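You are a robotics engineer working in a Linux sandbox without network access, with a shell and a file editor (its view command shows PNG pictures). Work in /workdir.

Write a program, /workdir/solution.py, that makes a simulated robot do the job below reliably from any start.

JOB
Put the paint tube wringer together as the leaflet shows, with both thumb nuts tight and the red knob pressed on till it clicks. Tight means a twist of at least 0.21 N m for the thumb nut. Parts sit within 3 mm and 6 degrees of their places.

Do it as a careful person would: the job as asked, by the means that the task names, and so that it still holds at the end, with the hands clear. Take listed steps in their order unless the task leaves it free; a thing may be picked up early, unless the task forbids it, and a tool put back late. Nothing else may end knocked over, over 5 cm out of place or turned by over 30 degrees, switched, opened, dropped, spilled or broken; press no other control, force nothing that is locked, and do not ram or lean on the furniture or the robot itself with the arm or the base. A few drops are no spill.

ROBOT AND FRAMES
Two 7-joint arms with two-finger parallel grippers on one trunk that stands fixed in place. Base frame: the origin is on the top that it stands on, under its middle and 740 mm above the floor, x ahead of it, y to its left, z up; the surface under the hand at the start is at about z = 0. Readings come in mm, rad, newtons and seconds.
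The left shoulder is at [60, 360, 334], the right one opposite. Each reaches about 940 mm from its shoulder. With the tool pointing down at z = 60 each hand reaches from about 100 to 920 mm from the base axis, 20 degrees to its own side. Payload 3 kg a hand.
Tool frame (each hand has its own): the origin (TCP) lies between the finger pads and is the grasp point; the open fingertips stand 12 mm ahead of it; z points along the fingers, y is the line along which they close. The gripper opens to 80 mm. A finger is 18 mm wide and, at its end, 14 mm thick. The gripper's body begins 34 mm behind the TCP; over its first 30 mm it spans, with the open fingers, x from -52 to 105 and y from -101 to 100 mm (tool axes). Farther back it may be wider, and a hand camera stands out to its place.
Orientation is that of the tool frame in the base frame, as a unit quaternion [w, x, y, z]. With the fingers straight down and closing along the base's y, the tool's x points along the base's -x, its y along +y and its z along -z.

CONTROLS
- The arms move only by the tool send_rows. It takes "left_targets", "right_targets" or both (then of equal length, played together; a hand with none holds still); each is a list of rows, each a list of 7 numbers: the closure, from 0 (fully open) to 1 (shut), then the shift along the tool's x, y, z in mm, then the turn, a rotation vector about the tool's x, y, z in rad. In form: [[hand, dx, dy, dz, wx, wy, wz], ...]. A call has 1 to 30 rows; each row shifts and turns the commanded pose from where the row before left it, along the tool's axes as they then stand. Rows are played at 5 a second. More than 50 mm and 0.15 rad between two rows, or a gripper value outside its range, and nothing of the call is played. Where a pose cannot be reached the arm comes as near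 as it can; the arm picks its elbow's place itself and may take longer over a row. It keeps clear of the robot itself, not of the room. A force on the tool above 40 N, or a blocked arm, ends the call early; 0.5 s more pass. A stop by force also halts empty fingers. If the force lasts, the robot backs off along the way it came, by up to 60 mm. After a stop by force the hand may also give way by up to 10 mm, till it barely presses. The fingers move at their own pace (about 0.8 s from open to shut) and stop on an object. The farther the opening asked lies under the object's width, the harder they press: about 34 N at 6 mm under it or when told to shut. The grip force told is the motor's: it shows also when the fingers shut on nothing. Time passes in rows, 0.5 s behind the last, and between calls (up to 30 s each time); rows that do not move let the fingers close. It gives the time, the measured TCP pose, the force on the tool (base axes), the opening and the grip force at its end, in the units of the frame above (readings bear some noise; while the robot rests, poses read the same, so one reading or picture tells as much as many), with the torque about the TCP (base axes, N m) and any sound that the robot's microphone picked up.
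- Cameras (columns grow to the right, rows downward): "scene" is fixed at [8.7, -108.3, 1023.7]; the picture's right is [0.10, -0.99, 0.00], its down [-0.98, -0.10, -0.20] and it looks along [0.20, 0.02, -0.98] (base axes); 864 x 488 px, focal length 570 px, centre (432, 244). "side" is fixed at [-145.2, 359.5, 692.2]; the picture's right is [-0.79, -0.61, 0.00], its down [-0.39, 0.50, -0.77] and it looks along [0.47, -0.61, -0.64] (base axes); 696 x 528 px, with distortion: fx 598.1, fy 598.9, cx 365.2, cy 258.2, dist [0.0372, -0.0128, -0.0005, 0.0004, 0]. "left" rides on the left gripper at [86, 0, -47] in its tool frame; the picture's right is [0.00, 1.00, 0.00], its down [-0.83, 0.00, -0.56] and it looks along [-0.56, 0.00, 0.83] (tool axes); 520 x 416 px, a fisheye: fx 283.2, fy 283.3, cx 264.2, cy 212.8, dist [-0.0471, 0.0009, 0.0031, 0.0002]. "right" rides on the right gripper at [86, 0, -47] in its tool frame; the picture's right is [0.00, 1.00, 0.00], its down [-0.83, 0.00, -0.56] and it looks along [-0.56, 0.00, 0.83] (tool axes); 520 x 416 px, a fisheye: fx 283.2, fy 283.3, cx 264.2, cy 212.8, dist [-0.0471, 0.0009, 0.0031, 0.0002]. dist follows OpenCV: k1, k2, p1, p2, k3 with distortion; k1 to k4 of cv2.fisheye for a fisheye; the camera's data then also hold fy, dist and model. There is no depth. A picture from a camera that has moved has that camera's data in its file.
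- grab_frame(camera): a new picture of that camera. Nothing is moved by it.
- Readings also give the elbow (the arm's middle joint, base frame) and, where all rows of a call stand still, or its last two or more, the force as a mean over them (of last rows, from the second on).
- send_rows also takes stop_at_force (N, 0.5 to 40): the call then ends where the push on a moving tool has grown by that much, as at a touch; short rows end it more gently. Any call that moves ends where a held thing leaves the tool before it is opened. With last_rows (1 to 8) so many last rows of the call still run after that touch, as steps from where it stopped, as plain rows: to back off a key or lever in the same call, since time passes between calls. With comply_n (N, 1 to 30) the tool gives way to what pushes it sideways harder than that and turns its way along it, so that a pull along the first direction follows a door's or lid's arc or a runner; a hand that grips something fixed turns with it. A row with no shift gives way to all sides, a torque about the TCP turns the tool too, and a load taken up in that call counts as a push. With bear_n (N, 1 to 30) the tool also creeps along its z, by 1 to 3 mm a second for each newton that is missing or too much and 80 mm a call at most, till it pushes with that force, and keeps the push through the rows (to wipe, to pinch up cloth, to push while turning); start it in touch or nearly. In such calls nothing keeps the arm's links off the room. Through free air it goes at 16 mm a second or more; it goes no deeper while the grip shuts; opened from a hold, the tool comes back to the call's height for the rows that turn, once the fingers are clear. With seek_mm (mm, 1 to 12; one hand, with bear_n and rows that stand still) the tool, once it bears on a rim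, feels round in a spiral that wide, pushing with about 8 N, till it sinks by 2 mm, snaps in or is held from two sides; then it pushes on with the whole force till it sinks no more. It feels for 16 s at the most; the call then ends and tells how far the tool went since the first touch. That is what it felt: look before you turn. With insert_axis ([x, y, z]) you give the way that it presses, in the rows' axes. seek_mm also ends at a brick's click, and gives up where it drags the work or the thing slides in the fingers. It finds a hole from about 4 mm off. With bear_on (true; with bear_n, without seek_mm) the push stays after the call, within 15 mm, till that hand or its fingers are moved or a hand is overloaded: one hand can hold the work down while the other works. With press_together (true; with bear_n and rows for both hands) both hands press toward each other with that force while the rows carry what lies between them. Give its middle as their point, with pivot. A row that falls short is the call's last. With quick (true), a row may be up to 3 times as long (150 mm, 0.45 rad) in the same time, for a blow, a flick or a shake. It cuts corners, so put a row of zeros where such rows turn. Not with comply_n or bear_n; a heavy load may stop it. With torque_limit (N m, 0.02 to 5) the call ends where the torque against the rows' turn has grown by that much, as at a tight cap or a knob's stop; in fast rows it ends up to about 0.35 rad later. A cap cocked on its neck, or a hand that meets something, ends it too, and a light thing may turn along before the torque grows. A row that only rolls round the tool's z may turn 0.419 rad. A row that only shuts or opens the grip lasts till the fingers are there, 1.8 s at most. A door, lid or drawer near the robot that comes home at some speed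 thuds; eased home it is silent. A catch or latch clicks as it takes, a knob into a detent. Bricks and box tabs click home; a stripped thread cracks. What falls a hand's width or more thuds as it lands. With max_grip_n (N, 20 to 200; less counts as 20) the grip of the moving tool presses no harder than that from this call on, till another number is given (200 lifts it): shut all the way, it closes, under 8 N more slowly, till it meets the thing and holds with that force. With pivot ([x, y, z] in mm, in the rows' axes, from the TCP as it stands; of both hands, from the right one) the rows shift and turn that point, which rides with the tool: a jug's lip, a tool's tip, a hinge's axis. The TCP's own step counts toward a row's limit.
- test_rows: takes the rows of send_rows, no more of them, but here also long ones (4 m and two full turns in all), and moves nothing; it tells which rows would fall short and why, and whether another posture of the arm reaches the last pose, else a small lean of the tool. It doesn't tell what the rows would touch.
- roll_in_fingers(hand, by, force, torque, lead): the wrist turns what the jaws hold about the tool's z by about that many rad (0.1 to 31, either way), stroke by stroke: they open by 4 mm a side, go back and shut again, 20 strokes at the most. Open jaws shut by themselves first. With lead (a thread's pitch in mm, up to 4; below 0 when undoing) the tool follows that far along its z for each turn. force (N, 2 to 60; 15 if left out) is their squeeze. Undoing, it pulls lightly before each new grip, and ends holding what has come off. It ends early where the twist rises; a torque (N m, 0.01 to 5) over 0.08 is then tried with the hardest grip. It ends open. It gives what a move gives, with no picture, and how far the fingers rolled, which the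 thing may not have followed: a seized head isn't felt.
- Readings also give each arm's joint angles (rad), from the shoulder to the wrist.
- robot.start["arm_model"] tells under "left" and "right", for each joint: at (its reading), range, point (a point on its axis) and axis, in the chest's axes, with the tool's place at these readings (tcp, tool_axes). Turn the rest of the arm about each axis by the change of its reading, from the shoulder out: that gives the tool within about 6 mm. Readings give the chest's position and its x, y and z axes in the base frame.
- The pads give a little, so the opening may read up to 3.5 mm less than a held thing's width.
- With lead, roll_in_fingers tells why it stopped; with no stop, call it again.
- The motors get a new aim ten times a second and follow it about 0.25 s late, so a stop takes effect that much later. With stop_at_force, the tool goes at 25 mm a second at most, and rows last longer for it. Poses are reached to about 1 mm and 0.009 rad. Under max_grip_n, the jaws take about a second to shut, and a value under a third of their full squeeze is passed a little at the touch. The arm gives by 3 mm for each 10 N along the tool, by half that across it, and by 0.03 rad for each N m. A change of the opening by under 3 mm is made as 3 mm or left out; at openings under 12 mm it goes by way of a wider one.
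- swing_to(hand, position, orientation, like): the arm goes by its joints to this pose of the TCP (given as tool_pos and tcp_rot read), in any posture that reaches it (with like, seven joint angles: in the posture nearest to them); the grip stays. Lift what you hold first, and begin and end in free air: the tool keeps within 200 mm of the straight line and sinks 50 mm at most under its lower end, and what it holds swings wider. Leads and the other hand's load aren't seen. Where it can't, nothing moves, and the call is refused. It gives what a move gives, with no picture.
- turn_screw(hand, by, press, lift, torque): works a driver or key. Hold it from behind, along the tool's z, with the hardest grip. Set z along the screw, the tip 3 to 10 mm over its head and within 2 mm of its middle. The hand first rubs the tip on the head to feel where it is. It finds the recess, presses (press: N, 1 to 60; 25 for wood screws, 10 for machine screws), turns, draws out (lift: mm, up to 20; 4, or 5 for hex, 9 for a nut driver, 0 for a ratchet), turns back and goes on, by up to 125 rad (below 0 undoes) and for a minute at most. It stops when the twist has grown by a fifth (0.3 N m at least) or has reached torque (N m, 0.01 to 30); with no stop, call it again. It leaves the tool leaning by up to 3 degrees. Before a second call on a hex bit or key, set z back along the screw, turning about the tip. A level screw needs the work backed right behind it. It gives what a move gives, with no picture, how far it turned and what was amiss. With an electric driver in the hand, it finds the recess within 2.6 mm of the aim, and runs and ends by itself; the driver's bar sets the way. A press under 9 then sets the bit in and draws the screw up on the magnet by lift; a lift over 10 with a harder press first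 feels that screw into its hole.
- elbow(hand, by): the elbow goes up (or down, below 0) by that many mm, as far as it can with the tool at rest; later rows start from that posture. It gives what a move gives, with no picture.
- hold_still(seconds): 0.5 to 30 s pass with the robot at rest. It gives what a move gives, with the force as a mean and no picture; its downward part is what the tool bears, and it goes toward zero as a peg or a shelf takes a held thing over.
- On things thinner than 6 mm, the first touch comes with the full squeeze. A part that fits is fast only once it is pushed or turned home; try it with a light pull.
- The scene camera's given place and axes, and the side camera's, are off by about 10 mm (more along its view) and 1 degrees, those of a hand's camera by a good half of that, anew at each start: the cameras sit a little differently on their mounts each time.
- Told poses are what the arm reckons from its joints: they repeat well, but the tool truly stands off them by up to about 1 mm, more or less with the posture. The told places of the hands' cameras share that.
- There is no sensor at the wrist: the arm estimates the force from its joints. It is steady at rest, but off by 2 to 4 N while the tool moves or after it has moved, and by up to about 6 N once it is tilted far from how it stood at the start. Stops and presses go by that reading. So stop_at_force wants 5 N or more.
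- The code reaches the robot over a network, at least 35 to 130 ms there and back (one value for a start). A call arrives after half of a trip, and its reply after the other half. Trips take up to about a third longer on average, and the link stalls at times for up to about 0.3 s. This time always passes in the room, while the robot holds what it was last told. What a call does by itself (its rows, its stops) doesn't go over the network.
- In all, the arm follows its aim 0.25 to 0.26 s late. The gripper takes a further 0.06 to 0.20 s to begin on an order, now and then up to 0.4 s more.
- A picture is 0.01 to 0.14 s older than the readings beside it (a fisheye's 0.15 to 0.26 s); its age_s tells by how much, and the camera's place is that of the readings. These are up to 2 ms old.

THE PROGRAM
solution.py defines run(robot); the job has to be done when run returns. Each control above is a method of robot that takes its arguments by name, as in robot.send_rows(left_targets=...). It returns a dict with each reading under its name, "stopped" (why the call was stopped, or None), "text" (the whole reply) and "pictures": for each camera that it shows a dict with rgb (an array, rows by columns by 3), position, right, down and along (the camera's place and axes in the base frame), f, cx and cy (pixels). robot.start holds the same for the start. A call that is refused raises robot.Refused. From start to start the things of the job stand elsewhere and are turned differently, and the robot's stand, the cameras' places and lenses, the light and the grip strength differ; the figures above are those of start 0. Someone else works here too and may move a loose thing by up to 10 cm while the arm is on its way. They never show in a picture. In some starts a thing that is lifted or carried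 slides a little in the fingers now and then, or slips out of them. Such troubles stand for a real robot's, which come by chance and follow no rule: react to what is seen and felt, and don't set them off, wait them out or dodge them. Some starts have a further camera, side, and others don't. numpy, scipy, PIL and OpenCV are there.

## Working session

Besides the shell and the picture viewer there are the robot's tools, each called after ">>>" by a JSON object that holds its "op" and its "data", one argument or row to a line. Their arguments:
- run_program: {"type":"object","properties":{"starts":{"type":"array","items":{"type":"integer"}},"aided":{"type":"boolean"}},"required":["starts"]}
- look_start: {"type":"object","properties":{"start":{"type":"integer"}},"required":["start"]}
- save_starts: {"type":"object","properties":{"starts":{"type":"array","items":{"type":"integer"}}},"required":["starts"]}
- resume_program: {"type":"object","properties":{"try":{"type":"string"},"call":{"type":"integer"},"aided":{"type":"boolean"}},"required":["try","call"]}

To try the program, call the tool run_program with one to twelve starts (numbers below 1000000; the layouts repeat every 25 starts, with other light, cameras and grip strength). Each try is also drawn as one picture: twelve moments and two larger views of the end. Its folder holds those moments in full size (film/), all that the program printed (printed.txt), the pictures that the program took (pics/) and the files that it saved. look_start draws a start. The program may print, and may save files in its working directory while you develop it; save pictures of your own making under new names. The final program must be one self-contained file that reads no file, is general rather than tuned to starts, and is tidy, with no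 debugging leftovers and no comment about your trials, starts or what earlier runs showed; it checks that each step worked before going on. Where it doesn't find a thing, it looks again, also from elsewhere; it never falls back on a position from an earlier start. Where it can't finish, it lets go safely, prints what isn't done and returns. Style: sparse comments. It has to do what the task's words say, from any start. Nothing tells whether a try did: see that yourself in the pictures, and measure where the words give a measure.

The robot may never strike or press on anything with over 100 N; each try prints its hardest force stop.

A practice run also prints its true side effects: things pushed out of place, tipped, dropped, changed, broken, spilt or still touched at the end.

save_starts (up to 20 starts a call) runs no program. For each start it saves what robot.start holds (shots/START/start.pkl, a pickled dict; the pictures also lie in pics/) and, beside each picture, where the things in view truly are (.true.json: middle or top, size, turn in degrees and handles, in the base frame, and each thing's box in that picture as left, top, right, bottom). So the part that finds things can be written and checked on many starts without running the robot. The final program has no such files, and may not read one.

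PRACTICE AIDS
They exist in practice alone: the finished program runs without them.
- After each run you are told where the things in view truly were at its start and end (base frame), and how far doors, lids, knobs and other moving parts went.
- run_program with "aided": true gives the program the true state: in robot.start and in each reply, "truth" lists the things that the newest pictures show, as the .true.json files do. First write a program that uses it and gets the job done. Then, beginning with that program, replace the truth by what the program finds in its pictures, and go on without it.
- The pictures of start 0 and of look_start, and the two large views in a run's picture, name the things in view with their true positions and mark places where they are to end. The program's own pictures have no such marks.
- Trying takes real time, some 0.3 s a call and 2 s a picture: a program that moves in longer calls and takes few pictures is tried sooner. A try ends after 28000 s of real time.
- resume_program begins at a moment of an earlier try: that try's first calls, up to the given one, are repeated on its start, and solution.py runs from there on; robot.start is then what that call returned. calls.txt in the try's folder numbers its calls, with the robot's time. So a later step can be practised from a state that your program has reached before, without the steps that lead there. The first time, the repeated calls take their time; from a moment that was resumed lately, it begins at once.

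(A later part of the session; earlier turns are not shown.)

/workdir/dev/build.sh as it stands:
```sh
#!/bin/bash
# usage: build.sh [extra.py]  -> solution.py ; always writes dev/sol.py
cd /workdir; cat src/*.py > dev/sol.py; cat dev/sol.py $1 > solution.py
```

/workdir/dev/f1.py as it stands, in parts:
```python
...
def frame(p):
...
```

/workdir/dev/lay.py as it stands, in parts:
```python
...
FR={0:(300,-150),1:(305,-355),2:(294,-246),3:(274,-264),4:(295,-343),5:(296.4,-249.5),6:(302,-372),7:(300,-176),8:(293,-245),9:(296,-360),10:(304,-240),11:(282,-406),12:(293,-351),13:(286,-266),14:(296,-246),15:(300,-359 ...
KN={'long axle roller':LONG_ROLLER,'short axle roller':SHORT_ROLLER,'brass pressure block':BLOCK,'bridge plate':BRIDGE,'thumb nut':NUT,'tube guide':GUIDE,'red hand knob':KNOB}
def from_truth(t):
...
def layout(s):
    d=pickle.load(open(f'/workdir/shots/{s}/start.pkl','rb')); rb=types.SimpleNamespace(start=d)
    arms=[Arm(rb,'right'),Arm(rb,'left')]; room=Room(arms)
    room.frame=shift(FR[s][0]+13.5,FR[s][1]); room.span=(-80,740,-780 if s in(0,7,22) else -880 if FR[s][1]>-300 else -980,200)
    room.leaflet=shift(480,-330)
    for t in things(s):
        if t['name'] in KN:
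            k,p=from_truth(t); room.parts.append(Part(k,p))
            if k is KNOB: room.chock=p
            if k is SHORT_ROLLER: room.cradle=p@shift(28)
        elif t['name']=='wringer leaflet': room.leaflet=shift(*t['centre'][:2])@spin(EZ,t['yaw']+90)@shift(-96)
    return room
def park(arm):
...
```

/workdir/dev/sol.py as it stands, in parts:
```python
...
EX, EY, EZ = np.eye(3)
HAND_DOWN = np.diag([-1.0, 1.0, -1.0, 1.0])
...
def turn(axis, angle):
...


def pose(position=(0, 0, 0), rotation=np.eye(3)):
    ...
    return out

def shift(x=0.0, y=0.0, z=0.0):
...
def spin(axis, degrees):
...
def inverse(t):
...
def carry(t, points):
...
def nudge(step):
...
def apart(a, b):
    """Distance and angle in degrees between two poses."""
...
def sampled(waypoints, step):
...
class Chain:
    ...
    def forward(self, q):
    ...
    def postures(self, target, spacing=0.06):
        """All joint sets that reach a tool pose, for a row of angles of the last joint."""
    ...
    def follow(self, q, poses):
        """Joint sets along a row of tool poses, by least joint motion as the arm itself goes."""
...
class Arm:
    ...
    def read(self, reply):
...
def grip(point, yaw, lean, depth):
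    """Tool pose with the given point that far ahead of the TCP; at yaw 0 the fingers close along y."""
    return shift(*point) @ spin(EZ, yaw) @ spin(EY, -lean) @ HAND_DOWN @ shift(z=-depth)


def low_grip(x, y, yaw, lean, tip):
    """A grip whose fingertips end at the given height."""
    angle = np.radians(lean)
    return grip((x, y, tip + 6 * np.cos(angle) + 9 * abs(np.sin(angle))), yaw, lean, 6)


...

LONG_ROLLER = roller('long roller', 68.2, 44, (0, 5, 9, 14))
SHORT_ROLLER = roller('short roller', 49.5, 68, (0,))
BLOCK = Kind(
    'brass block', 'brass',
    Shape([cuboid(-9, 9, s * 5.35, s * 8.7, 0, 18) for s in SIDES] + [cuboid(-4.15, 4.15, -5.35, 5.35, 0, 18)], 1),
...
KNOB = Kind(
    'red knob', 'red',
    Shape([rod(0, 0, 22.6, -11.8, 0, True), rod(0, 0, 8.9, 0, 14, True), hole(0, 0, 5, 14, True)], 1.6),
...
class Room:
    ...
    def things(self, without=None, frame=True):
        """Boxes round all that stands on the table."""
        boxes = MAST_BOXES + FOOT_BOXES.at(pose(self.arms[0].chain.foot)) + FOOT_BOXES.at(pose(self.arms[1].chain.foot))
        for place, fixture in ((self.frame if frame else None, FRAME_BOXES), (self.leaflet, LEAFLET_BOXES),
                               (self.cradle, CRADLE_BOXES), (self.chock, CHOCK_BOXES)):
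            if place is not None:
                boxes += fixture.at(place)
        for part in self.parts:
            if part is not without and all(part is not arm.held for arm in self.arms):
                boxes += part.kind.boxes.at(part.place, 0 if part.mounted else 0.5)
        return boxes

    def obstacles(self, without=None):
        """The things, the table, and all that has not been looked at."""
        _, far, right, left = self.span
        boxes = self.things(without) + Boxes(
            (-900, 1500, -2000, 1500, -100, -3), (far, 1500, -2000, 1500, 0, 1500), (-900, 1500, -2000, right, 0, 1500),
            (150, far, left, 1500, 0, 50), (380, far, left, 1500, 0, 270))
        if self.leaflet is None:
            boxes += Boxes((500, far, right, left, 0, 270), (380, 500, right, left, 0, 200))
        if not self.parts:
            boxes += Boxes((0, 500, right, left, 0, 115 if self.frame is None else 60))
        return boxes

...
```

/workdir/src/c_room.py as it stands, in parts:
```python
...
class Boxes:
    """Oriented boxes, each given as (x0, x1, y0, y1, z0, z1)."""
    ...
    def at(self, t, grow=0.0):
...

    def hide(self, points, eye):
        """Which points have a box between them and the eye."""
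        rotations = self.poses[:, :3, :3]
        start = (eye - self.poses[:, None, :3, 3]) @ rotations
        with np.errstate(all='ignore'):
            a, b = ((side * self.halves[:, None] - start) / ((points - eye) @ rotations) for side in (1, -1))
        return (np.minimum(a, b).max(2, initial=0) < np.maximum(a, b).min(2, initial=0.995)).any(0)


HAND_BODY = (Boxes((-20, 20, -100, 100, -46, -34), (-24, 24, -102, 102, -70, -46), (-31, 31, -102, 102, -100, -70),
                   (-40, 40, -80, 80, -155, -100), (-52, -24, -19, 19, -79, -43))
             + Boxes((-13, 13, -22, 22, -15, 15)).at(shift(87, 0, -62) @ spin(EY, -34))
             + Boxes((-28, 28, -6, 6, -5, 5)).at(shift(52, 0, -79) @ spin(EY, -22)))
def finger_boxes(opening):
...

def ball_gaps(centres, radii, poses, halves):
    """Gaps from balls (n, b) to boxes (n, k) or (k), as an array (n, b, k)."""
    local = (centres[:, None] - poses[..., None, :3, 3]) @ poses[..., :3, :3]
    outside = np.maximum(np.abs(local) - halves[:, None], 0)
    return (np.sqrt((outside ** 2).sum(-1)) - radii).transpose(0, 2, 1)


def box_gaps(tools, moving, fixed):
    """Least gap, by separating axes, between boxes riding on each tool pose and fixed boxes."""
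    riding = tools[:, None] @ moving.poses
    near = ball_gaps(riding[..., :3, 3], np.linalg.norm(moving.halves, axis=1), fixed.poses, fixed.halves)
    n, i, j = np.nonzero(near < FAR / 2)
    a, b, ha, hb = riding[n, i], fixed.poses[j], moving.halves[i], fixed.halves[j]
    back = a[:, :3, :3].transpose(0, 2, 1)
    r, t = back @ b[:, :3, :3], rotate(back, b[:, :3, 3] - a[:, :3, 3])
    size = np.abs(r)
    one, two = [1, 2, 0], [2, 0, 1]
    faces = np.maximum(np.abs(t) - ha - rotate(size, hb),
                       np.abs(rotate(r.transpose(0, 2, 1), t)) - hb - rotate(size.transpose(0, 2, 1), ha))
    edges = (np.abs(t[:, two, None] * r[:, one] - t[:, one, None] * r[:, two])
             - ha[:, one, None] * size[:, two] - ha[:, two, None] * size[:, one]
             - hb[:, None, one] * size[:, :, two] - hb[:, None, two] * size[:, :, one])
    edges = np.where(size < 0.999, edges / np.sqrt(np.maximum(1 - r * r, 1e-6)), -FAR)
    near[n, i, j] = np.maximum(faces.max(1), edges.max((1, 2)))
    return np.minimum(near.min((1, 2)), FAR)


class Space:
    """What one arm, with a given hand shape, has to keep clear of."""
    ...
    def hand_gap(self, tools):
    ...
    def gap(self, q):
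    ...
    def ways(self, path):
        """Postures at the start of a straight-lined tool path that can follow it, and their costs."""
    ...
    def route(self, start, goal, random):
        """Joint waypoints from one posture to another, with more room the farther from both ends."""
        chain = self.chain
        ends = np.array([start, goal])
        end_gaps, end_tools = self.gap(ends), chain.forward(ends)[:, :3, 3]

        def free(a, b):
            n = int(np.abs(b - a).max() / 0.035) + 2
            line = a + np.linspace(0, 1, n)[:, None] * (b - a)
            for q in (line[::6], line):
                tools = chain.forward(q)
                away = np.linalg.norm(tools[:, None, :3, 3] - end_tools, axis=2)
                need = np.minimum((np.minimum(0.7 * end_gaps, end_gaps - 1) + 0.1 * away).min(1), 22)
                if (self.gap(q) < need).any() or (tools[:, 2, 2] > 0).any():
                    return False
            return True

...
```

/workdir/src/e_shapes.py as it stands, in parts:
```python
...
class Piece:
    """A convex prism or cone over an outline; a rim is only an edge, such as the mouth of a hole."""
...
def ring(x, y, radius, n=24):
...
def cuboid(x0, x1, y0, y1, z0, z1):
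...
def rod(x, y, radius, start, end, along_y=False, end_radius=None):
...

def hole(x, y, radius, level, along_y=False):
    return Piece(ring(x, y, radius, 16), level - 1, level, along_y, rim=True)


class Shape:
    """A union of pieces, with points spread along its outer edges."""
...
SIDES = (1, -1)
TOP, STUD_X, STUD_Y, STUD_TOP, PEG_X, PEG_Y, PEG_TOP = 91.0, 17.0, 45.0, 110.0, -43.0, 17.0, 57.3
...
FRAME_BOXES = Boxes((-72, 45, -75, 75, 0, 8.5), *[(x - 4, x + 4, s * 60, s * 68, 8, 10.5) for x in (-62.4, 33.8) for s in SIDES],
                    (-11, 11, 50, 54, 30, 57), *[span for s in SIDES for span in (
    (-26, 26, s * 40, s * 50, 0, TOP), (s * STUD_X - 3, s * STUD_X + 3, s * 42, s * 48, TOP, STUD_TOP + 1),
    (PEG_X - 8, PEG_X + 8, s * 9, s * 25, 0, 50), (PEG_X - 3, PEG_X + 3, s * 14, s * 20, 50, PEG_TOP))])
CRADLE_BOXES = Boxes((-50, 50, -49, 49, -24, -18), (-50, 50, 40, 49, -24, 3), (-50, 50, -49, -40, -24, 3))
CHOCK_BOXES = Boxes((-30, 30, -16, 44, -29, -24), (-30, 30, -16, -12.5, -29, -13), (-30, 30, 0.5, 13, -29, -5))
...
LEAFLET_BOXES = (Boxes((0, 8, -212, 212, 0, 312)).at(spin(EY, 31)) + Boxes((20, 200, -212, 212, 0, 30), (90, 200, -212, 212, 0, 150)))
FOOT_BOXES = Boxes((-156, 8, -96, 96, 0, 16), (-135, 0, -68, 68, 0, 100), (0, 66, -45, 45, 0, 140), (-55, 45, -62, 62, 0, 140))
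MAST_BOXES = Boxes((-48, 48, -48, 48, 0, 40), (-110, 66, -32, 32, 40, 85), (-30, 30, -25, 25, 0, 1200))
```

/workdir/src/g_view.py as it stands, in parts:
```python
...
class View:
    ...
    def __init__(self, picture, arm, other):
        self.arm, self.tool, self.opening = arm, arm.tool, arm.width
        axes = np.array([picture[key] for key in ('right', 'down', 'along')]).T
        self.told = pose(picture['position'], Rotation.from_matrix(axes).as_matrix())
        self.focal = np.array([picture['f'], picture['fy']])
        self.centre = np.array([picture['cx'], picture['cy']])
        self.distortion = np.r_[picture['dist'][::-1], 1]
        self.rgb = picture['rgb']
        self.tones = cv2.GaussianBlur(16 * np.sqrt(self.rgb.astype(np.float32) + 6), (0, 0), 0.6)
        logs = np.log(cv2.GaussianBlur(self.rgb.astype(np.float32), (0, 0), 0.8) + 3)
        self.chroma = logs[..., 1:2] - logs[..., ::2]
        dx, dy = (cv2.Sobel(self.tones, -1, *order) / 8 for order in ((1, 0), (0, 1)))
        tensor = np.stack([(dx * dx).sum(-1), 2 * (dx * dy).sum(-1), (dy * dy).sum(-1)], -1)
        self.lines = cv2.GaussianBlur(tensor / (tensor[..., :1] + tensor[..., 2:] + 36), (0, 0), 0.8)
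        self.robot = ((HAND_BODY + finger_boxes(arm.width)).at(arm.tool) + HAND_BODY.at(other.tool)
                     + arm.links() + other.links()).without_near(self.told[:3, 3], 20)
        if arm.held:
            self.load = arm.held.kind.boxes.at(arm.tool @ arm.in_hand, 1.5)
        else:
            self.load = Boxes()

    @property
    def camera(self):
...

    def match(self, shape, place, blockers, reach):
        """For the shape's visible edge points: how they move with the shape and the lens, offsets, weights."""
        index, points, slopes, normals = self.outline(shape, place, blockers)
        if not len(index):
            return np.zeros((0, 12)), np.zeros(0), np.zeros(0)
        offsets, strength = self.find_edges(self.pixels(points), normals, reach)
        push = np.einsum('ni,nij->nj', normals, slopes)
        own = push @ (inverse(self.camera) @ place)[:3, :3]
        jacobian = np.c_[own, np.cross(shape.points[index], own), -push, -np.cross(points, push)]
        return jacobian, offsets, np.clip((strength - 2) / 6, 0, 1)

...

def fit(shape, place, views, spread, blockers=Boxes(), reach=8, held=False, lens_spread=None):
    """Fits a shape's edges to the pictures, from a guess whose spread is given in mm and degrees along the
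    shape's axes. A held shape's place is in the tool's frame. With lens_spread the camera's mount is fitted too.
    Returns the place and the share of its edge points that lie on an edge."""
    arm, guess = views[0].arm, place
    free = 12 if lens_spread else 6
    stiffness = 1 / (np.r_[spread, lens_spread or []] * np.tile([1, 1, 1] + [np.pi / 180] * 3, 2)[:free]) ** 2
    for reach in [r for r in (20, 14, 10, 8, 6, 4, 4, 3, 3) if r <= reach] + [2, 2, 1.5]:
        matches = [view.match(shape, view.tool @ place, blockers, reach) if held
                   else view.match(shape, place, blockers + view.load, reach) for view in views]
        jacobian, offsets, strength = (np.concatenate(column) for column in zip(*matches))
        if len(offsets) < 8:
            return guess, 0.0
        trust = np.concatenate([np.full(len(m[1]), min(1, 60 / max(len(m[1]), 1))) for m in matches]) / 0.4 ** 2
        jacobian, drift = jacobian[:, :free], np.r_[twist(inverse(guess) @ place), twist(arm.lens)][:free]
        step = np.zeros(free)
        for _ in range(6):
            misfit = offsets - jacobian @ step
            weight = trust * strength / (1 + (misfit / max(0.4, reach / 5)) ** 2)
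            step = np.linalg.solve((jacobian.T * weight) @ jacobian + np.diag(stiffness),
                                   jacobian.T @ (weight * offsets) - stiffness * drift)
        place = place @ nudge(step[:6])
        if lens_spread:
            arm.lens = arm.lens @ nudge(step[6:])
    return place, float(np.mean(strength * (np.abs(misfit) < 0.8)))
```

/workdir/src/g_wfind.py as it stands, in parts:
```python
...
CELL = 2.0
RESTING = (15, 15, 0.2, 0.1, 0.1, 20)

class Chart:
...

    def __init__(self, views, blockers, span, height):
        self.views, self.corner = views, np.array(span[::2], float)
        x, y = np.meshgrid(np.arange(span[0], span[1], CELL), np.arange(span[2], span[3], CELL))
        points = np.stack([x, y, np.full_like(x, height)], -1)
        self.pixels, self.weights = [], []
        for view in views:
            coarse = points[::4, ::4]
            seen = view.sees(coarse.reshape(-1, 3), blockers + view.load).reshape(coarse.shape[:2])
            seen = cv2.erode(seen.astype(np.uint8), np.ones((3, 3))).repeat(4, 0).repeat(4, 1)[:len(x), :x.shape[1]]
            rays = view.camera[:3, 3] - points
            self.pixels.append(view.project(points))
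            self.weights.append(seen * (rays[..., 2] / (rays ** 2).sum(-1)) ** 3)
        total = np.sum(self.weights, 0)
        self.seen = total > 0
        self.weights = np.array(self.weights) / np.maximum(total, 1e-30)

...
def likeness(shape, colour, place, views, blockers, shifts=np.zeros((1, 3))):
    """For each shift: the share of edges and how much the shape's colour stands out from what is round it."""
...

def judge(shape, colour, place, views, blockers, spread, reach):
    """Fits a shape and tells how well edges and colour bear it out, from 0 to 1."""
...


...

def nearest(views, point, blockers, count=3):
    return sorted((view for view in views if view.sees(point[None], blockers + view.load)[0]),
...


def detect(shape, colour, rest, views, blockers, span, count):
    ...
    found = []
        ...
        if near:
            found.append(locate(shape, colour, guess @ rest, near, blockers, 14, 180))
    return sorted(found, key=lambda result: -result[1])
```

```bash
cd /workdir; python - <<'E'
# ---- room
p='src/c_room.py'; s=open(p).read()
s=s.replace('''    def hide(self, points, eye):''','''    def lowest(self, tools):
        riding = tools[:, None] @ self.poses
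        return (riding[..., 2, 3] - (np.abs(riding[..., 2, :3]) * self.halves).sum(-1)).min(1)

    def hide(self, points, eye):''')
s=s.replace('''def ball_gaps(centres''','''def clears_table(tools, opening):
    return (HAND_BODY.lowest(tools) > 4) & (finger_boxes(opening).lowest(tools) > 1.2)


def ball_gaps(centres''')
s=s.replace('''    riding = tools[:, None] @ moving.poses
    near =''','''    if len(tools) > 500:
        return np.r_[box_gaps(tools[:500], moving, fixed), box_gaps(tools[500:], moving, fixed)]
    riding = tools[:, None] @ moving.poses
    near =''')
s=s.replace('''                if (self.gap(q) < need).any() or (tools[:, 2, 2] > 0).any():''','''                if (tools[:, 2, 2] > 0).any() or tools[:, 2, 3].min() < floor or (self.gap(q) < need).any():''')
s=s.replace('''chain.forward(ends)[:, :3, 3]
''','''chain.forward(ends)[:, :3, 3]
        floor = min(end_tools[:, 2].min() - 10, 120)
''')
open(p,'w').write(s)

# ---- view
p='src/g_view.py'; s=open(p).read()
s=s.replace('''        if arm.held:
            self.load = arm.held.kind.boxes.at(arm.tool @ arm.in_hand, 1.5)
        else:
            self.load = Boxes()
''','')
s=s.replace('''    def match(self, shape, place, blockers, reach):
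        """For the shape's visible edge points: how they move with the shape and the lens, offsets, weights."""
        index, points''','''    def match(self, shape, place, pivot, blockers, reach):
        """For the shape's visible edge points: how they move with the pivot and the lens, offsets, weights."""
        index, points''')
s=s.replace('''        own = push @ (inverse(self.camera) @ place)[:3, :3]
        jacobian = np.c_[own, np.cross(shape.points[index], own), -push, -np.cross(points, push)]''','''        own = push @ (inverse(self.camera) @ pivot)[:3, :3]
        levers = carry(inverse(pivot) @ self.camera, points)
        jacobian = np.c_[own, np.cross(levers, own), -push, -np.cross(points, push)]''')
s=s[:s.index("def fit(")]+'''def fit(shape, place, views, blockers, spread, reach, pivot=None, expected=None, lens_spread=()):
    """Fits a shape's edges to the pictures. The spread, in mm and degrees along the pivot's axes, tells how far
    it may lie from where it is expected. With lens_spread the camera's mount is fitted too.
    Returns the place and the share of its edge points that lie on an edge."""
    arm, expected = views[0].arm, place if expected is None else expected
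    pivot = shift(*carry(place, shape.middle)) if pivot is None else pivot
    free = 6 + len(lens_spread)
    stiffness = 1 / (np.r_[spread, lens_spread] * np.tile([1, 1, 1] + [np.pi / 180] * 3, 2)[:free]) ** 2
    for reach in [r for r in (20, 14, 10, 8, 6, 4, 4, 3, 3) if r <= reach] + [2, 2, 1.5]:
        matches = [view.match(shape, place, pivot, blockers, reach) for view in views]
        jacobian, offsets, strength = (np.concatenate(column) for column in zip(*matches))
        if len(offsets) < 8:
            return expected, 0.0
        trust = np.concatenate([np.full(len(m[1]), min(1, 60 / max(len(m[1]), 1))) for m in matches]) / 0.4 ** 2
        drift = np.r_[twist(inverse(pivot) @ place @ inverse(expected) @ pivot), twist(arm.lens)][:free]
        jacobian, step = jacobian[:, :free], np.zeros(free)
        for _ in range(6):
            misfit = offsets - jacobian @ step
            weight = trust * strength / (1 + (misfit / max(0.4, reach / 5)) ** 2)
            step = np.linalg.solve((jacobian.T * weight) @ jacobian + np.diag(stiffness),
                                   jacobian.T @ (weight * offsets) - stiffness * drift)
        place = pivot @ nudge(step[:6]) @ inverse(pivot) @ place
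        if lens_spread:
            arm.lens = arm.lens @ nudge(step[6:])
    return place, float(np.mean(strength * (np.abs(misfit) < 0.8)))


'''
open(p,'w').write(s)

p='src/g_wfind.py'; s=open(p).read()
s=s.replace("blockers + view.load","blockers")
old=s[s.index("def judge("):s.index("def nearest(")]
new='''def judge(shape, colour, place, views, blockers, spread, reach=4, pivot=None, expected=None):
    """Fits a shape and tells how well edges and colour bear it out, from 0 to 1."""
    place, edges = fit(shape, place, views, blockers, spread, reach, pivot, expected)
    return place, np.sqrt(edges * likeness(shape, colour, place, views, blockers)[1][0])


def locate(shape, colour, guess, views, blockers, span, angle, spread=RESTING, pivot=None):
    """The best place and its score, among shifts over a span of the pivot's x and y and turns about its z."""
    pivot = shift(*carry(guess, shape.middle)) if pivot is None else pivot
    step = min(np.linalg.norm(view.camera[:3, 3] - pivot[:3, 3]) for view in views) / 120
    xs, ys = (step * np.arange(np.floor(low / step), np.ceil(high / step) + 1) for low, high in (span[:2], span[2:]))
    shifts = np.array([(x, y, 0) for x in xs for y in ys]) @ pivot[:3, :3].T
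    turns = int(angle / min(12, 1.5 * np.degrees(step / shape.radius)))
    tries = []
    for yaw in np.linspace(-angle, angle, 2 * turns + 1) if turns else [0]:
        place = pivot @ spin(EZ, yaw) @ inverse(pivot) @ guess
        scores = np.prod(likeness(shape, colour, place, views, blockers, shifts), 0)
        tries.append((scores.max(), shift(*shifts[scores.argmax()]) @ place))
    tries.sort(key=lambda result: -result[0])
    return max((judge(shape, colour, place, views, blockers, spread, 4, pivot, guess) for _, place in tries[:3]),
               key=lambda result: result[1])


def square(half):
    return -half, half, -half, half


'''
s=s.replace(old,new).replace("near, blockers, 14, 180)","near, blockers, square(14), 180)").replace("RESTING = (15, 15, 0.2, 0.1, 0.1, 20)","RESTING = (30, 30, 0.3, 0.1, 0.1, 300)")
open(p,'w').write(s)
E
cat > src/f_kinds.py <<'E'
# ---------------------------------------------------------------- the parts

def grip(point, yaw, lean, depth):
    """Tool pose with the given point that far ahead of the TCP; at yaw 0 the fingers close along y."""
    return shift(*point) @ spin(EZ, yaw) @ spin(EY, -lean) @ HAND_DOWN @ shift(z=-depth)


def low_grip(x, y, yaw, lean, tip):
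    """A grip whose fingertips end at the given height."""
    angle = np.radians(lean)
    return grip((x, y, tip + 6 * np.cos(angle) + 9 * abs(np.sin(angle))), yaw, lean, 6)


def patch(x=(0, 0), y=(0, 0), z=(0, 0)):
    return np.array(list(product(*(np.linspace(low, high, int((high - low) / 1.5) + 1) for low, high in (x, y, z)))))


class Pinch:
    """A pair of faces that the fingers can close on, given as points midway between them."""

    def __init__(self, points, yaw, width, cost=0.0):
        self.points, self.yaw, self.width, self.cost = points, yaw, width, cost

    def holds(self, kind, random, count=6000):
        """Random tool poses on these faces, and what each costs for a small or lopsided contact."""
        rotations = (turn(EZ, np.radians(self.yaw + 180 * random.integers(2, size=count)))
                     @ turn(EY, np.radians(3 * random.integers(120, size=count))))
        holds = pose(random.choice(self.points, count), rotations) @ pose(random.uniform((-8, 0, -11), (8, 0, 0), (count, 3)))
        local = (self.points - holds[:, None, :3, 3]) @ rotations
        touched = (np.abs(local[..., 0]) < 8) & (np.abs(local[..., 2] - 2.5) < 8.5)
        contact = touched.sum(1) / touched.sum(1).max()
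        lever = np.linalg.norm(touched @ self.points / np.maximum(touched.sum(1), 1)[:, None] - kind.shape.middle, axis=1)
        good = (contact > 0.25) & (box_gaps(holds, HAND_BODY + finger_boxes(self.width + 5), kind.boxes) > 1)
        return holds[good], (self.cost + 4 * (1 - contact) + lever / 10)[good]


class Kind:
    """grips: (cost, tool pose, width) fit for mounting; pinches: only fit for shifting or turning the part.
    pick_turns, seat_turns: (cost, turn) that leave the part as good as unchanged.
    entries: (cost, shifts off the seat from free air to where the part is let go).
    rests: (how often it has to be turned before it can be mounted, pose on the table)."""

    def __init__(self, name, colour, shape, boxes, grips, pinches, pick_turns, seat_turns, entries, tilts, holder=None):
        self.name, self.colour, self.shape, self.boxes, self.grips, self.pinches = name, colour, shape, boxes, grips, pinches
        self.pick_turns, self.seat_turns, self.entries = pick_turns, seat_turns, entries
        self.rests = [(stage, shift(z=-carry(tilt, shape.corners)[:, 2].min()) @ tilt) for stage, tilt in tilts]
        self.stocked = self.rests[0][1] if holder is None else shift(z=holder)

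    def stage(self, place):
        return max(self.rests, key=lambda rest: max(rest[1][2, :3] @ (place @ twist)[2, :3] for _, twist in self.pick_turns))[0]


def leans(limit):
    return [(0.4 * (lean / 15) ** 2, lean) for lean in range(-limit, limit + 1, 15)]


UPRIGHT = (0, np.eye(4))
HALF_TURNS = [(0, spin(EZ, 0)), (0, spin(EZ, 180))]
YAWS = [(0, spin(EZ, angle)) for angle in range(0, 360, 15)]
ROLLS = [((angle / 20) ** 2, spin(EY, angle)) for angle in (0, 10, -10, 20, -20, 32, -32, 45, -45)]


def roller(name, end, height, drops):
    shape = Shape([rod(0, 0, 11.9, -35, 35, True)] + [piece for s, tip in ((1, 49.5), (-1, end)) for piece in (
        rod(0, 0, 7.5, s * 35, s * 39.2, True, 3.9), rod(0, 0, 3.9, s * 39.2, s * (tip - 1), True),
        rod(0, 0, 3.9, s * (tip - 1), s * tip, True, 2.9))], 2)
    return Kind(
        name, 'grey', shape, Boxes((-12, 12, -35, 35, -12, 12), (-4, 4, -end, 49.5, -4, 4)),
        [(abs(y) / 15 + abs(lean) / 15, grip((0, y, 0), yaw, lean, 3), 24)
         for yaw in (90, -90) for y in (0, 7, -7, 12, -12) for lean in (0, 8, -8, 20, -20)],
        [Pinch(patch(y=(-30, 30)), 90, 24)], ROLLS, ROLLS,
        [(drop / 4, [shift(0, -0.4, z) for z in (116 - height, 100 - height, drop)]) for drop in drops], [UPRIGHT], 24)


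LONG_ROLLER = roller('long roller', 68.2, 44, (0, 6, 11, 16))
SHORT_ROLLER = roller('short roller', 49.5, 68, (0,))
BLOCK = Kind(
    'brass block', 'brass',
    Shape([cuboid(-9, 9, s * 5.35, s * 8.7, 0, 18) for s in SIDES] + [cuboid(-4.15, 4.15, -5.35, 5.35, 0, 18)], 1),
    Boxes((-9, 9, -8.6, 8.6, 0, 18)),
    [(cost + tip / 2.5 - 1, low_grip(0, 0, 0, lean, tip), 17) for cost, lean in leans(30) for tip in (2.5, 7)],
    [Pinch(patch(x=(-9, 9), z=(0, 18)), 0, 17), Pinch(patch(y=(-8.5, 8.5), z=(0, 18)), 90, 18, 1)],
    HALF_TURNS, HALF_TURNS, [(drop / 6, [shift(z=40), shift(z=23), shift(z=drop)]) for drop in (4, 8.5)],
    [UPRIGHT, (1, spin(EY, 90)), (1, spin(EX, 90))])
BRIDGE = Kind(
    'bridge plate', 'blue',
    Shape([Piece([(s * 19.5 + 6.6 * np.cos(a), t * 49.6 + 6.6 * np.sin(a))
                  for k, (s, t) in enumerate(((1, 1), (-1, 1), (-1, -1), (1, -1)))
                  for a in np.pi / 2 * (k + np.arange(4) / 3)], 0, 7.8, smooth=True)]
          + [hole(s * STUD_X, s * STUD_Y, 3.2, *levels) for s in SIDES for levels in ((6.8, 7.8), (1, 0))], 2),
    Boxes((-26, 26, -56, 56, 0, 8)),
    [(2 * cost + abs(y) / 10, low_grip(0, y, 90, lean, 1.3), 52) for y in (0, 15, -15) for cost, lean in leans(30)],
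    [Pinch(patch(y=(-45, 45), z=(0, 8)), 90, 52)],
    HALF_TURNS, HALF_TURNS, [(0, [shift(z=36), shift(z=23), shift()])],
    [UPRIGHT, (1, spin(EX, 90)), (2, spin(EX, 180))])
NUT = Kind(
    'thumb nut', 'grey',
    Shape([rod(0, 0, 13.8, 4.5, 15), rod(0, 0, 7, 0, 4.5), hole(0, 0, 3.6, 14, 15), hole(0, 0, 3.6, 1, 0)], 1.2),
    Boxes((-14, 14, -14, 14, 0, 15)),
    [(0, low_grip(0, 0, 0, 0, 2.5), 28)], [Pinch(patch(x=(-3, 3), z=(5, 14.5)), 0, 28)],
    YAWS, YAWS, [(0, [shift(z=30), shift(z=15), shift()])], [UPRIGHT, (1, spin(EY, 90)), (2, spin(EY, 180))])
GUIDE = Kind(
    'tube guide', 'grey',
    Shape([cuboid(-26, 26, s * 24.9, s * 28, 0, 16) for s in SIDES] + [cuboid(-26, 26, -24.9, 24.9, 0, 6.2)]
          + [hole(0, s * PEG_Y, 3.1, *levels) for s in SIDES for levels in ((5.2, 6.2), (1, 0))], 1.6),
    Boxes((-26, 26, -28, 28, 0, 6), (-26, 26, 25, 28, 0, 16), (-26, 26, -28, -25, 0, 16)),
    [(abs(lean) / 20 - x / 12 + tip / 5, low_grip(x, 0, yaw, lean * s, tip), 56)
     for yaw, s in ((0, 1), (180, -1)) for x in (-5, -10, -15, -19) for lean in (0, 10, 20, 30) for tip in (2, 6)],
    [Pinch(patch(x=(-24, 24), z=(0, 16)), 0, 56), Pinch(patch(y=(-26, 26), z=(0, 6)), 90, 52, 1),
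     Pinch(patch((-24, 24), (26.5, 26.5), (6, 16)), 0, 3, 2)],
    HALF_TURNS, HALF_TURNS[:1], [(0, [shift(-17, 0, 24), shift(-15, 0, 11), shift(z=11), shift()])],
    [UPRIGHT, (1, spin(EY, 90)), (1, spin(EX, 90)), (2, spin(EY, 180))])
KNOB = Kind(
    'red knob', 'red',
    Shape([rod(0, 0, 22.6, -11.8, 0, True), rod(0, 0, 8.9, 0, 14, True), hole(0, 0, 5, 13, 14, True)], 1.6),
    Boxes((-24, 24, -12, 0, -24, 24), (-9, 9, 0, 14, -9, 9)),
    [(abs(lean - 25) / 20, grip((0, -8, 0), yaw, s * lean, 6), 47) for yaw, s in ((90, 1), (-90, -1))
     for lean in (10, 17, 25, 35, 45)],
    [Pinch(patch(y=(-11, -1), z=(-4, 4)), 90, 47), Pinch(patch((-8, 8), (-6, -6), (12, 22)), 0, 12, 1)],
    ROLLS + [(4, spin(EY, angle)) for angle in range(60, 301, 30)], ROLLS, [(0, [shift(y=-36), shift(y=-22), shift()])],
    [UPRIGHT, (0, spin(EX, -45)), (0, spin(EX, -90)), (1, spin(EX, 90))], 29)

STEPS = [(LONG_ROLLER, shift(z=44)), (SHORT_ROLLER, shift(z=68)),
         (BLOCK, shift(0, STUD_Y, 72)), (BLOCK, shift(0, -STUD_Y, 72)), (BRIDGE, shift(z=TOP)),
         (NUT, shift(STUD_X, STUD_Y, TOP + 8)), (NUT, shift(-STUD_X, -STUD_Y, TOP + 8)),
         (GUIDE, shift(PEG_X, 0, 50)), (KNOB, shift(0, -66, 44))]


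class Part:
    def __init__(self, kind, place):
        self.kind, self.place, self.mounted = kind, place, False


E
python - <<'E'
p='/workdir/src/e_shapes.py'; s=open(p).read()
s=s.replace('''def hole(x, y, radius, level, along_y=False):
    return Piece(ring(x, y, radius, 16), level - 1, level, along_y, rim=True)''','''def hole(x, y, radius, inside, mouth, along_y=False):
    return Piece(ring(x, y, radius, 16), inside, mouth, along_y, rim=True)''')
open(p,'w').write(s)
E
cat > src/h_plan.py <<'E'
# ---------------------------------------------------------------- planning

LIFT = 70.0


class Move:
    """A straight-lined tool path from its far end (path[0]) inward, with what it is meant for.
    Once found feasible it has postures in which to begin it."""

    def __init__(self, cost, path, near=None, **purpose):
        self.cost, self.path, self.near, self.postures = cost, path, near, None
        self.__dict__.update(purpose)


def cheapest(moves):
    return sorted(moves, key=lambda move: move.cost)


class Room:
    def __init__(self, arms):
        self.arms = arms
        self.parts = []
        self.surveyed = False
        self.frame = self.leaflet = self.cradle = self.chock = None
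        self.span = (-80.0, 740.0, min(-760.0, arms[0].tool[1, 3] - 140), 200.0)

    def other(self, arm):
        return next(other for other in self.arms if other is not arm)

    def field(self):
        return np.add(self.span, (30, -30, 15, 0))

    def things(self, without=None, frame=True, holders=True):
        """Boxes round all that stands on the table."""
        boxes = MAST_BOXES + FOOT_BOXES.at(pose(self.arms[0].chain.foot)) + FOOT_BOXES.at(pose(self.arms[1].chain.foot))
        for place, fixture, wanted in ((self.frame, FRAME_BOXES, frame), (self.leaflet, LEAFLET_BOXES, True),
                                       (self.cradle, CRADLE_BOXES, holders), (self.chock, CHOCK_BOXES, holders)):
            if wanted and place is not None:
                boxes += fixture.at(place)
        for part in self.parts:
            if part is not without and all(part is not arm.held for arm in self.arms):
                boxes += part.kind.boxes.at(part.place, 0 if part.mounted else 0.5)
        return boxes

    def obstacles(self, without=None):
        """The things, the table, and all that has not been looked at."""
        _, far, right, left = self.span
        boxes = self.things(without) + Boxes(
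            (-900, 1500, -2000, 1500, -100, -3), (far, 1500, -2000, 1500, 0, 1500), (-900, 1500, -2000, right, 0, 1500),
            (150, far, left, 1500, 0, 50), (380, far, left, 1500, 0, 270))
        if self.leaflet is None:
            boxes += Boxes((500, far, right, left, 0, 270), (380, 500, right, left, 0, 200))
        if not self.surveyed:
            boxes += Boxes((0, 500, right, left, 0, 115 if self.frame is None else 55))
        return boxes

    def space(self, arm, opening=None, without=None):
        hand = HAND_BODY + finger_boxes(arm.width if opening is None else opening)
        if arm.held and opening is None:
            hand += arm.held.kind.boxes.at(arm.in_hand)
        return Space(arm, self.other(arm), self.obstacles(without), hand)

    def free_spots(self, part):
        """Open places on the table, on the way from the part to the frame: (cost, place)."""
        back, far, right, left = self.span
        points = np.array(list(product(np.arange(max(back + 100, 100), far - 100, 25), np.arange(right + 120, left - 60, 25), [0])))
        things = self.things(part)
        room = ball_gaps(points[None], part.kind.shape.radius, things.poses, things.halves)[0].min(1)
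        high = ball_gaps(points[None] + (0, 0, 110), 50, things.poses, things.halves)[0].min(1)
        reach = np.min([np.linalg.norm(points - arm.chain.foot, axis=1) for arm in self.arms], 0)
        costs = (sum(np.linalg.norm(points - place[:3, 3], axis=1) for place in (part.place, self.frame)) / 250
                 + np.maximum(50 - room, 0) / 10 + np.maximum(70 - high, 0) / 20 + np.maximum(290 - reach, 0) / 30)
        costs[room < 15] = np.inf
        spots = []
        while len(spots) < 6 and np.isfinite(costs.min()):
            spots.append((costs.min(), pose(points[costs.argmin()])))
            costs[np.linalg.norm(points - points[costs.argmin()], axis=1) < 100] = np.inf
        return spots


def feasible(space, moves, count=1, least=1.0):
    """The cheapest few of the moves that the hand has room for and the arm can follow."""
    moves = [move for move, gap in zip(moves, space.hand_gap(np.array([move.path[-1] for move in moves])))
             if gap > least] if moves else []
    if not moves:
        return []
    poses = [sampled(move.path, 18) for move in moves]
    for move, gaps in zip(moves, np.split(space.hand_gap(np.concatenate(poses)), np.cumsum([len(p) for p in poses])[:-1])):
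        move.cost += 5 * (1 - min(gaps.min() / 8, 1)) ** 2 if gaps.min() > least else np.inf
    found, refused = [], []
    for move in cheapest(moves):
        if not np.isfinite(move.cost) or len(found) >= count and move.cost > found[count - 1].cost - 1.5:
            break
        if any(np.abs(move.path[-1] - tool)[:3, :3].max() < 0.08 and apart(move.path[-1], tool)[0] < 10 for tool in refused):
            continue
        q, costs = space.ways(move.path)
        if move.near is not None:
            costs = costs + 0.4 * np.linalg.norm(q - move.near, axis=1)
        if len(q):
            move.cost, move.postures = move.cost + costs.min(), q[np.argsort(costs)]
            found = cheapest(found + [move])
        else:
            refused.append(move.path[-1])
    return found


def seat_moves(room, arm, part, seat, hold, width, least=1.0):
    kind = part.kind
    moves = [Move(cost + extra, [room.frame @ seat @ out @ twist @ hold for out in entry], arm.q if arm.held else None)
             for cost, twist in kind.seat_turns for extra, entry in kind.entries]
    return feasible(room.space(arm, width + 6, part), moves, 3 if arm.held else 1, least)


def seat_grips(room, arm, part, seat):
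    """The grips with which this arm can mount the part: (cost, hold, width, posture at the seat)."""
    return [(cost + move.cost, hold, width, move.postures[0]) for cost, hold, width in part.kind.grips
            for move in seat_moves(room, arm, part, seat, hold, width, 2.0)[:1]]


def pick_move(cost, place, hold, near, **purpose):
    return Move(cost, [shift(z=LIFT) @ place @ hold, place @ hold], near, place=place, hold=hold, **purpose)


def direct_picks(room, arm, part, place, grips):
    """Ways to take the part from a place with a grip that also serves to mount it."""
    found = []
    for play, penalty in ((6, 0), (3, 2)):
        if grips and not found:
            opening = grips[0][2] + 2 * play
            moves = [pick_move(cost + extra + penalty, place @ twist, hold, near, arm=arm, part=part, width=width, opening=opening, rest=None)
                     for cost, hold, width, near in grips for extra, twist in part.kind.pick_turns]
            clear = clears_table(np.array([move.path[-1] for move in moves]), opening)
            found = feasible(room.space(arm, opening, part), [move for move, good in zip(moves, clear) if good], 2)
    return found


def set_downs(kind, rest, holds, tilts):
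    """Tool poses that leave the part on the table, that many degrees about the grip short of its rest."""
    tools = rest @ holds @ spin(EY, tilts)
    lowest = ((tools @ inverse(holds))[:, 2] @ np.c_[kind.shape.corners, np.ones(len(kind.shape.corners))].T).min(1)
    return pose(np.outer(0.5 - lowest, EZ)) @ tools


def put_moves(room, arm, part, rest, hold, width, near):
    tilts = np.array([0, 4, -4, 8, -8, 12, -12, 16, -16])
    downs = set_downs(part.kind, rest, np.array([hold] * len(tilts)), tilts)
    k = np.argmax(clears_table(downs, width + 10))
    moves = [Move(cost, [shift(z=height) @ spot @ spin(EZ, yaw) @ downs[k] for height in (45, 0)], near,
                  place=spot @ spin(EZ, yaw) @ rest) for cost, spot in room.free_spots(part) for yaw in range(0, 360, 30)]
    return feasible(room.space(arm, width + 10, part), moves, 12)


def shift_picks(room, arm, part, rest, random):
    """Ways to take the part so that it can be put down elsewhere, in the given rest."""
    kind, found = part.kind, []
    for play, penalty in ((6, 0), (2.5, 3)):
        for pinch in kind.pinches if not found else ():
            opening = pinch.width + 2 * play
            holds, costs = pinch.holds(kind, random)
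            tilts = random.choice([0, 0, 4, -4, 8, -8, 12, -12], len(holds)) * (kind.stage(part.place) > 0)
            good = clears_table(set_downs(kind, rest, holds, tilts), opening)
            holds, costs = holds[good], (costs + np.abs(tilts) / 4)[good]
            extra, twists = (np.array(column) for column in zip(*kind.pick_turns))
            i, j = np.indices((len(holds), len(twists))).reshape(2, -1)
            tools = part.place @ twists[j] @ holds[i]
            costs = costs[i] + extra[j] + 8 * (1 + tools[:, 2, 2]) + penalty
            valid = np.flatnonzero(clears_table(tools, opening))
            chosen = valid[np.argsort(costs[valid] + random.uniform(0, 12, len(valid)))[:1200]]
            found += feasible(room.space(arm, opening, part), [
                pick_move(costs[k], part.place @ twists[j[k]], holds[i[k]], None, arm=arm, part=part,
                          width=pinch.width, opening=opening, rest=rest) for k in chosen], 2)
    return cheapest(found)


E
dev/build.sh; cd dev; cat > p1.py <<'E'
from lay import *
import sys,time
rng=np.random.default_rng(0)
for s in map(int,sys.argv[1:]):
    room=layout(s); room.surveyed=True; R,L=room.arms; park(L); park(R); out=[]; t0=time.time()
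    for kind,seat in STEPS:
        parts=[p for p in room.parts if p.kind is kind and not p.mounted]
        g={R:seat_grips(room,R,parts[0],seat)}
        pl=cheapest([m for p in parts for m in direct_picks(room,R,p,p.place,g[R])]); part=pl[0].part if pl else parts[0]
        txt='%.0f'%pl[0].cost if pl else '-'
        if not pl or pl[0].cost>12:
            g[L]=seat_grips(room,L,part,seat); l=direct_picks(room,L,part,part.place,g[L]); txt+=' L%.0f'%l[0].cost if l else ''
            txt+=' S%s/%s'%tuple('%.0f'%min(x[0] for x in g[a]) if g[a] else '-' for a in (R,L))
            for a in (R,L):
                f=shift_picks(room,a,part,kind.rests[0][1],rng)
                if f:
                    pu=put_moves(room,a,part,f[0].rest,f[0].hold,f[0].width,f[0].postures[0])
                    txt+=' %s~%.0f+%s'%(a.side[0],f[0].cost,'%.0f'%pu[0].cost if pu else '-')
        out.append(kind.name.split()[-1][:3]+':'+txt)
        part.place=room.frame@seat; part.mounted=True
    print(s,' | '.join(out),'%.0fs'%(time.time()-t0),flush=True)
E
sed -i 's/^FR=/FR=/; s/room.leaflet=shift(480,-330)/room.leaflet=shift(480,-330); room.surveyed=True/' lay.py; python p1.py 2 0
```

```text
2 rol:7 | rol:7 | blo:5 | blo:5 | pla:4 | nut:- S4/2 l~9+4 | nut:- S6/3 r~3+2 | gui:6 | kno:3 8s
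0 rol:14 L14 S3/3 r~3+2 l~3+3 | rol:- S2/2 r~4+2 l~5+3 | blo:9 | blo:- S4/3 r~4+3 | pla:3 | nut:3 | nut:- S6/2 r~4+2 l~5+2 | gui:5 | kno:- S0/2 r~4+2 l~4+2 16s
```

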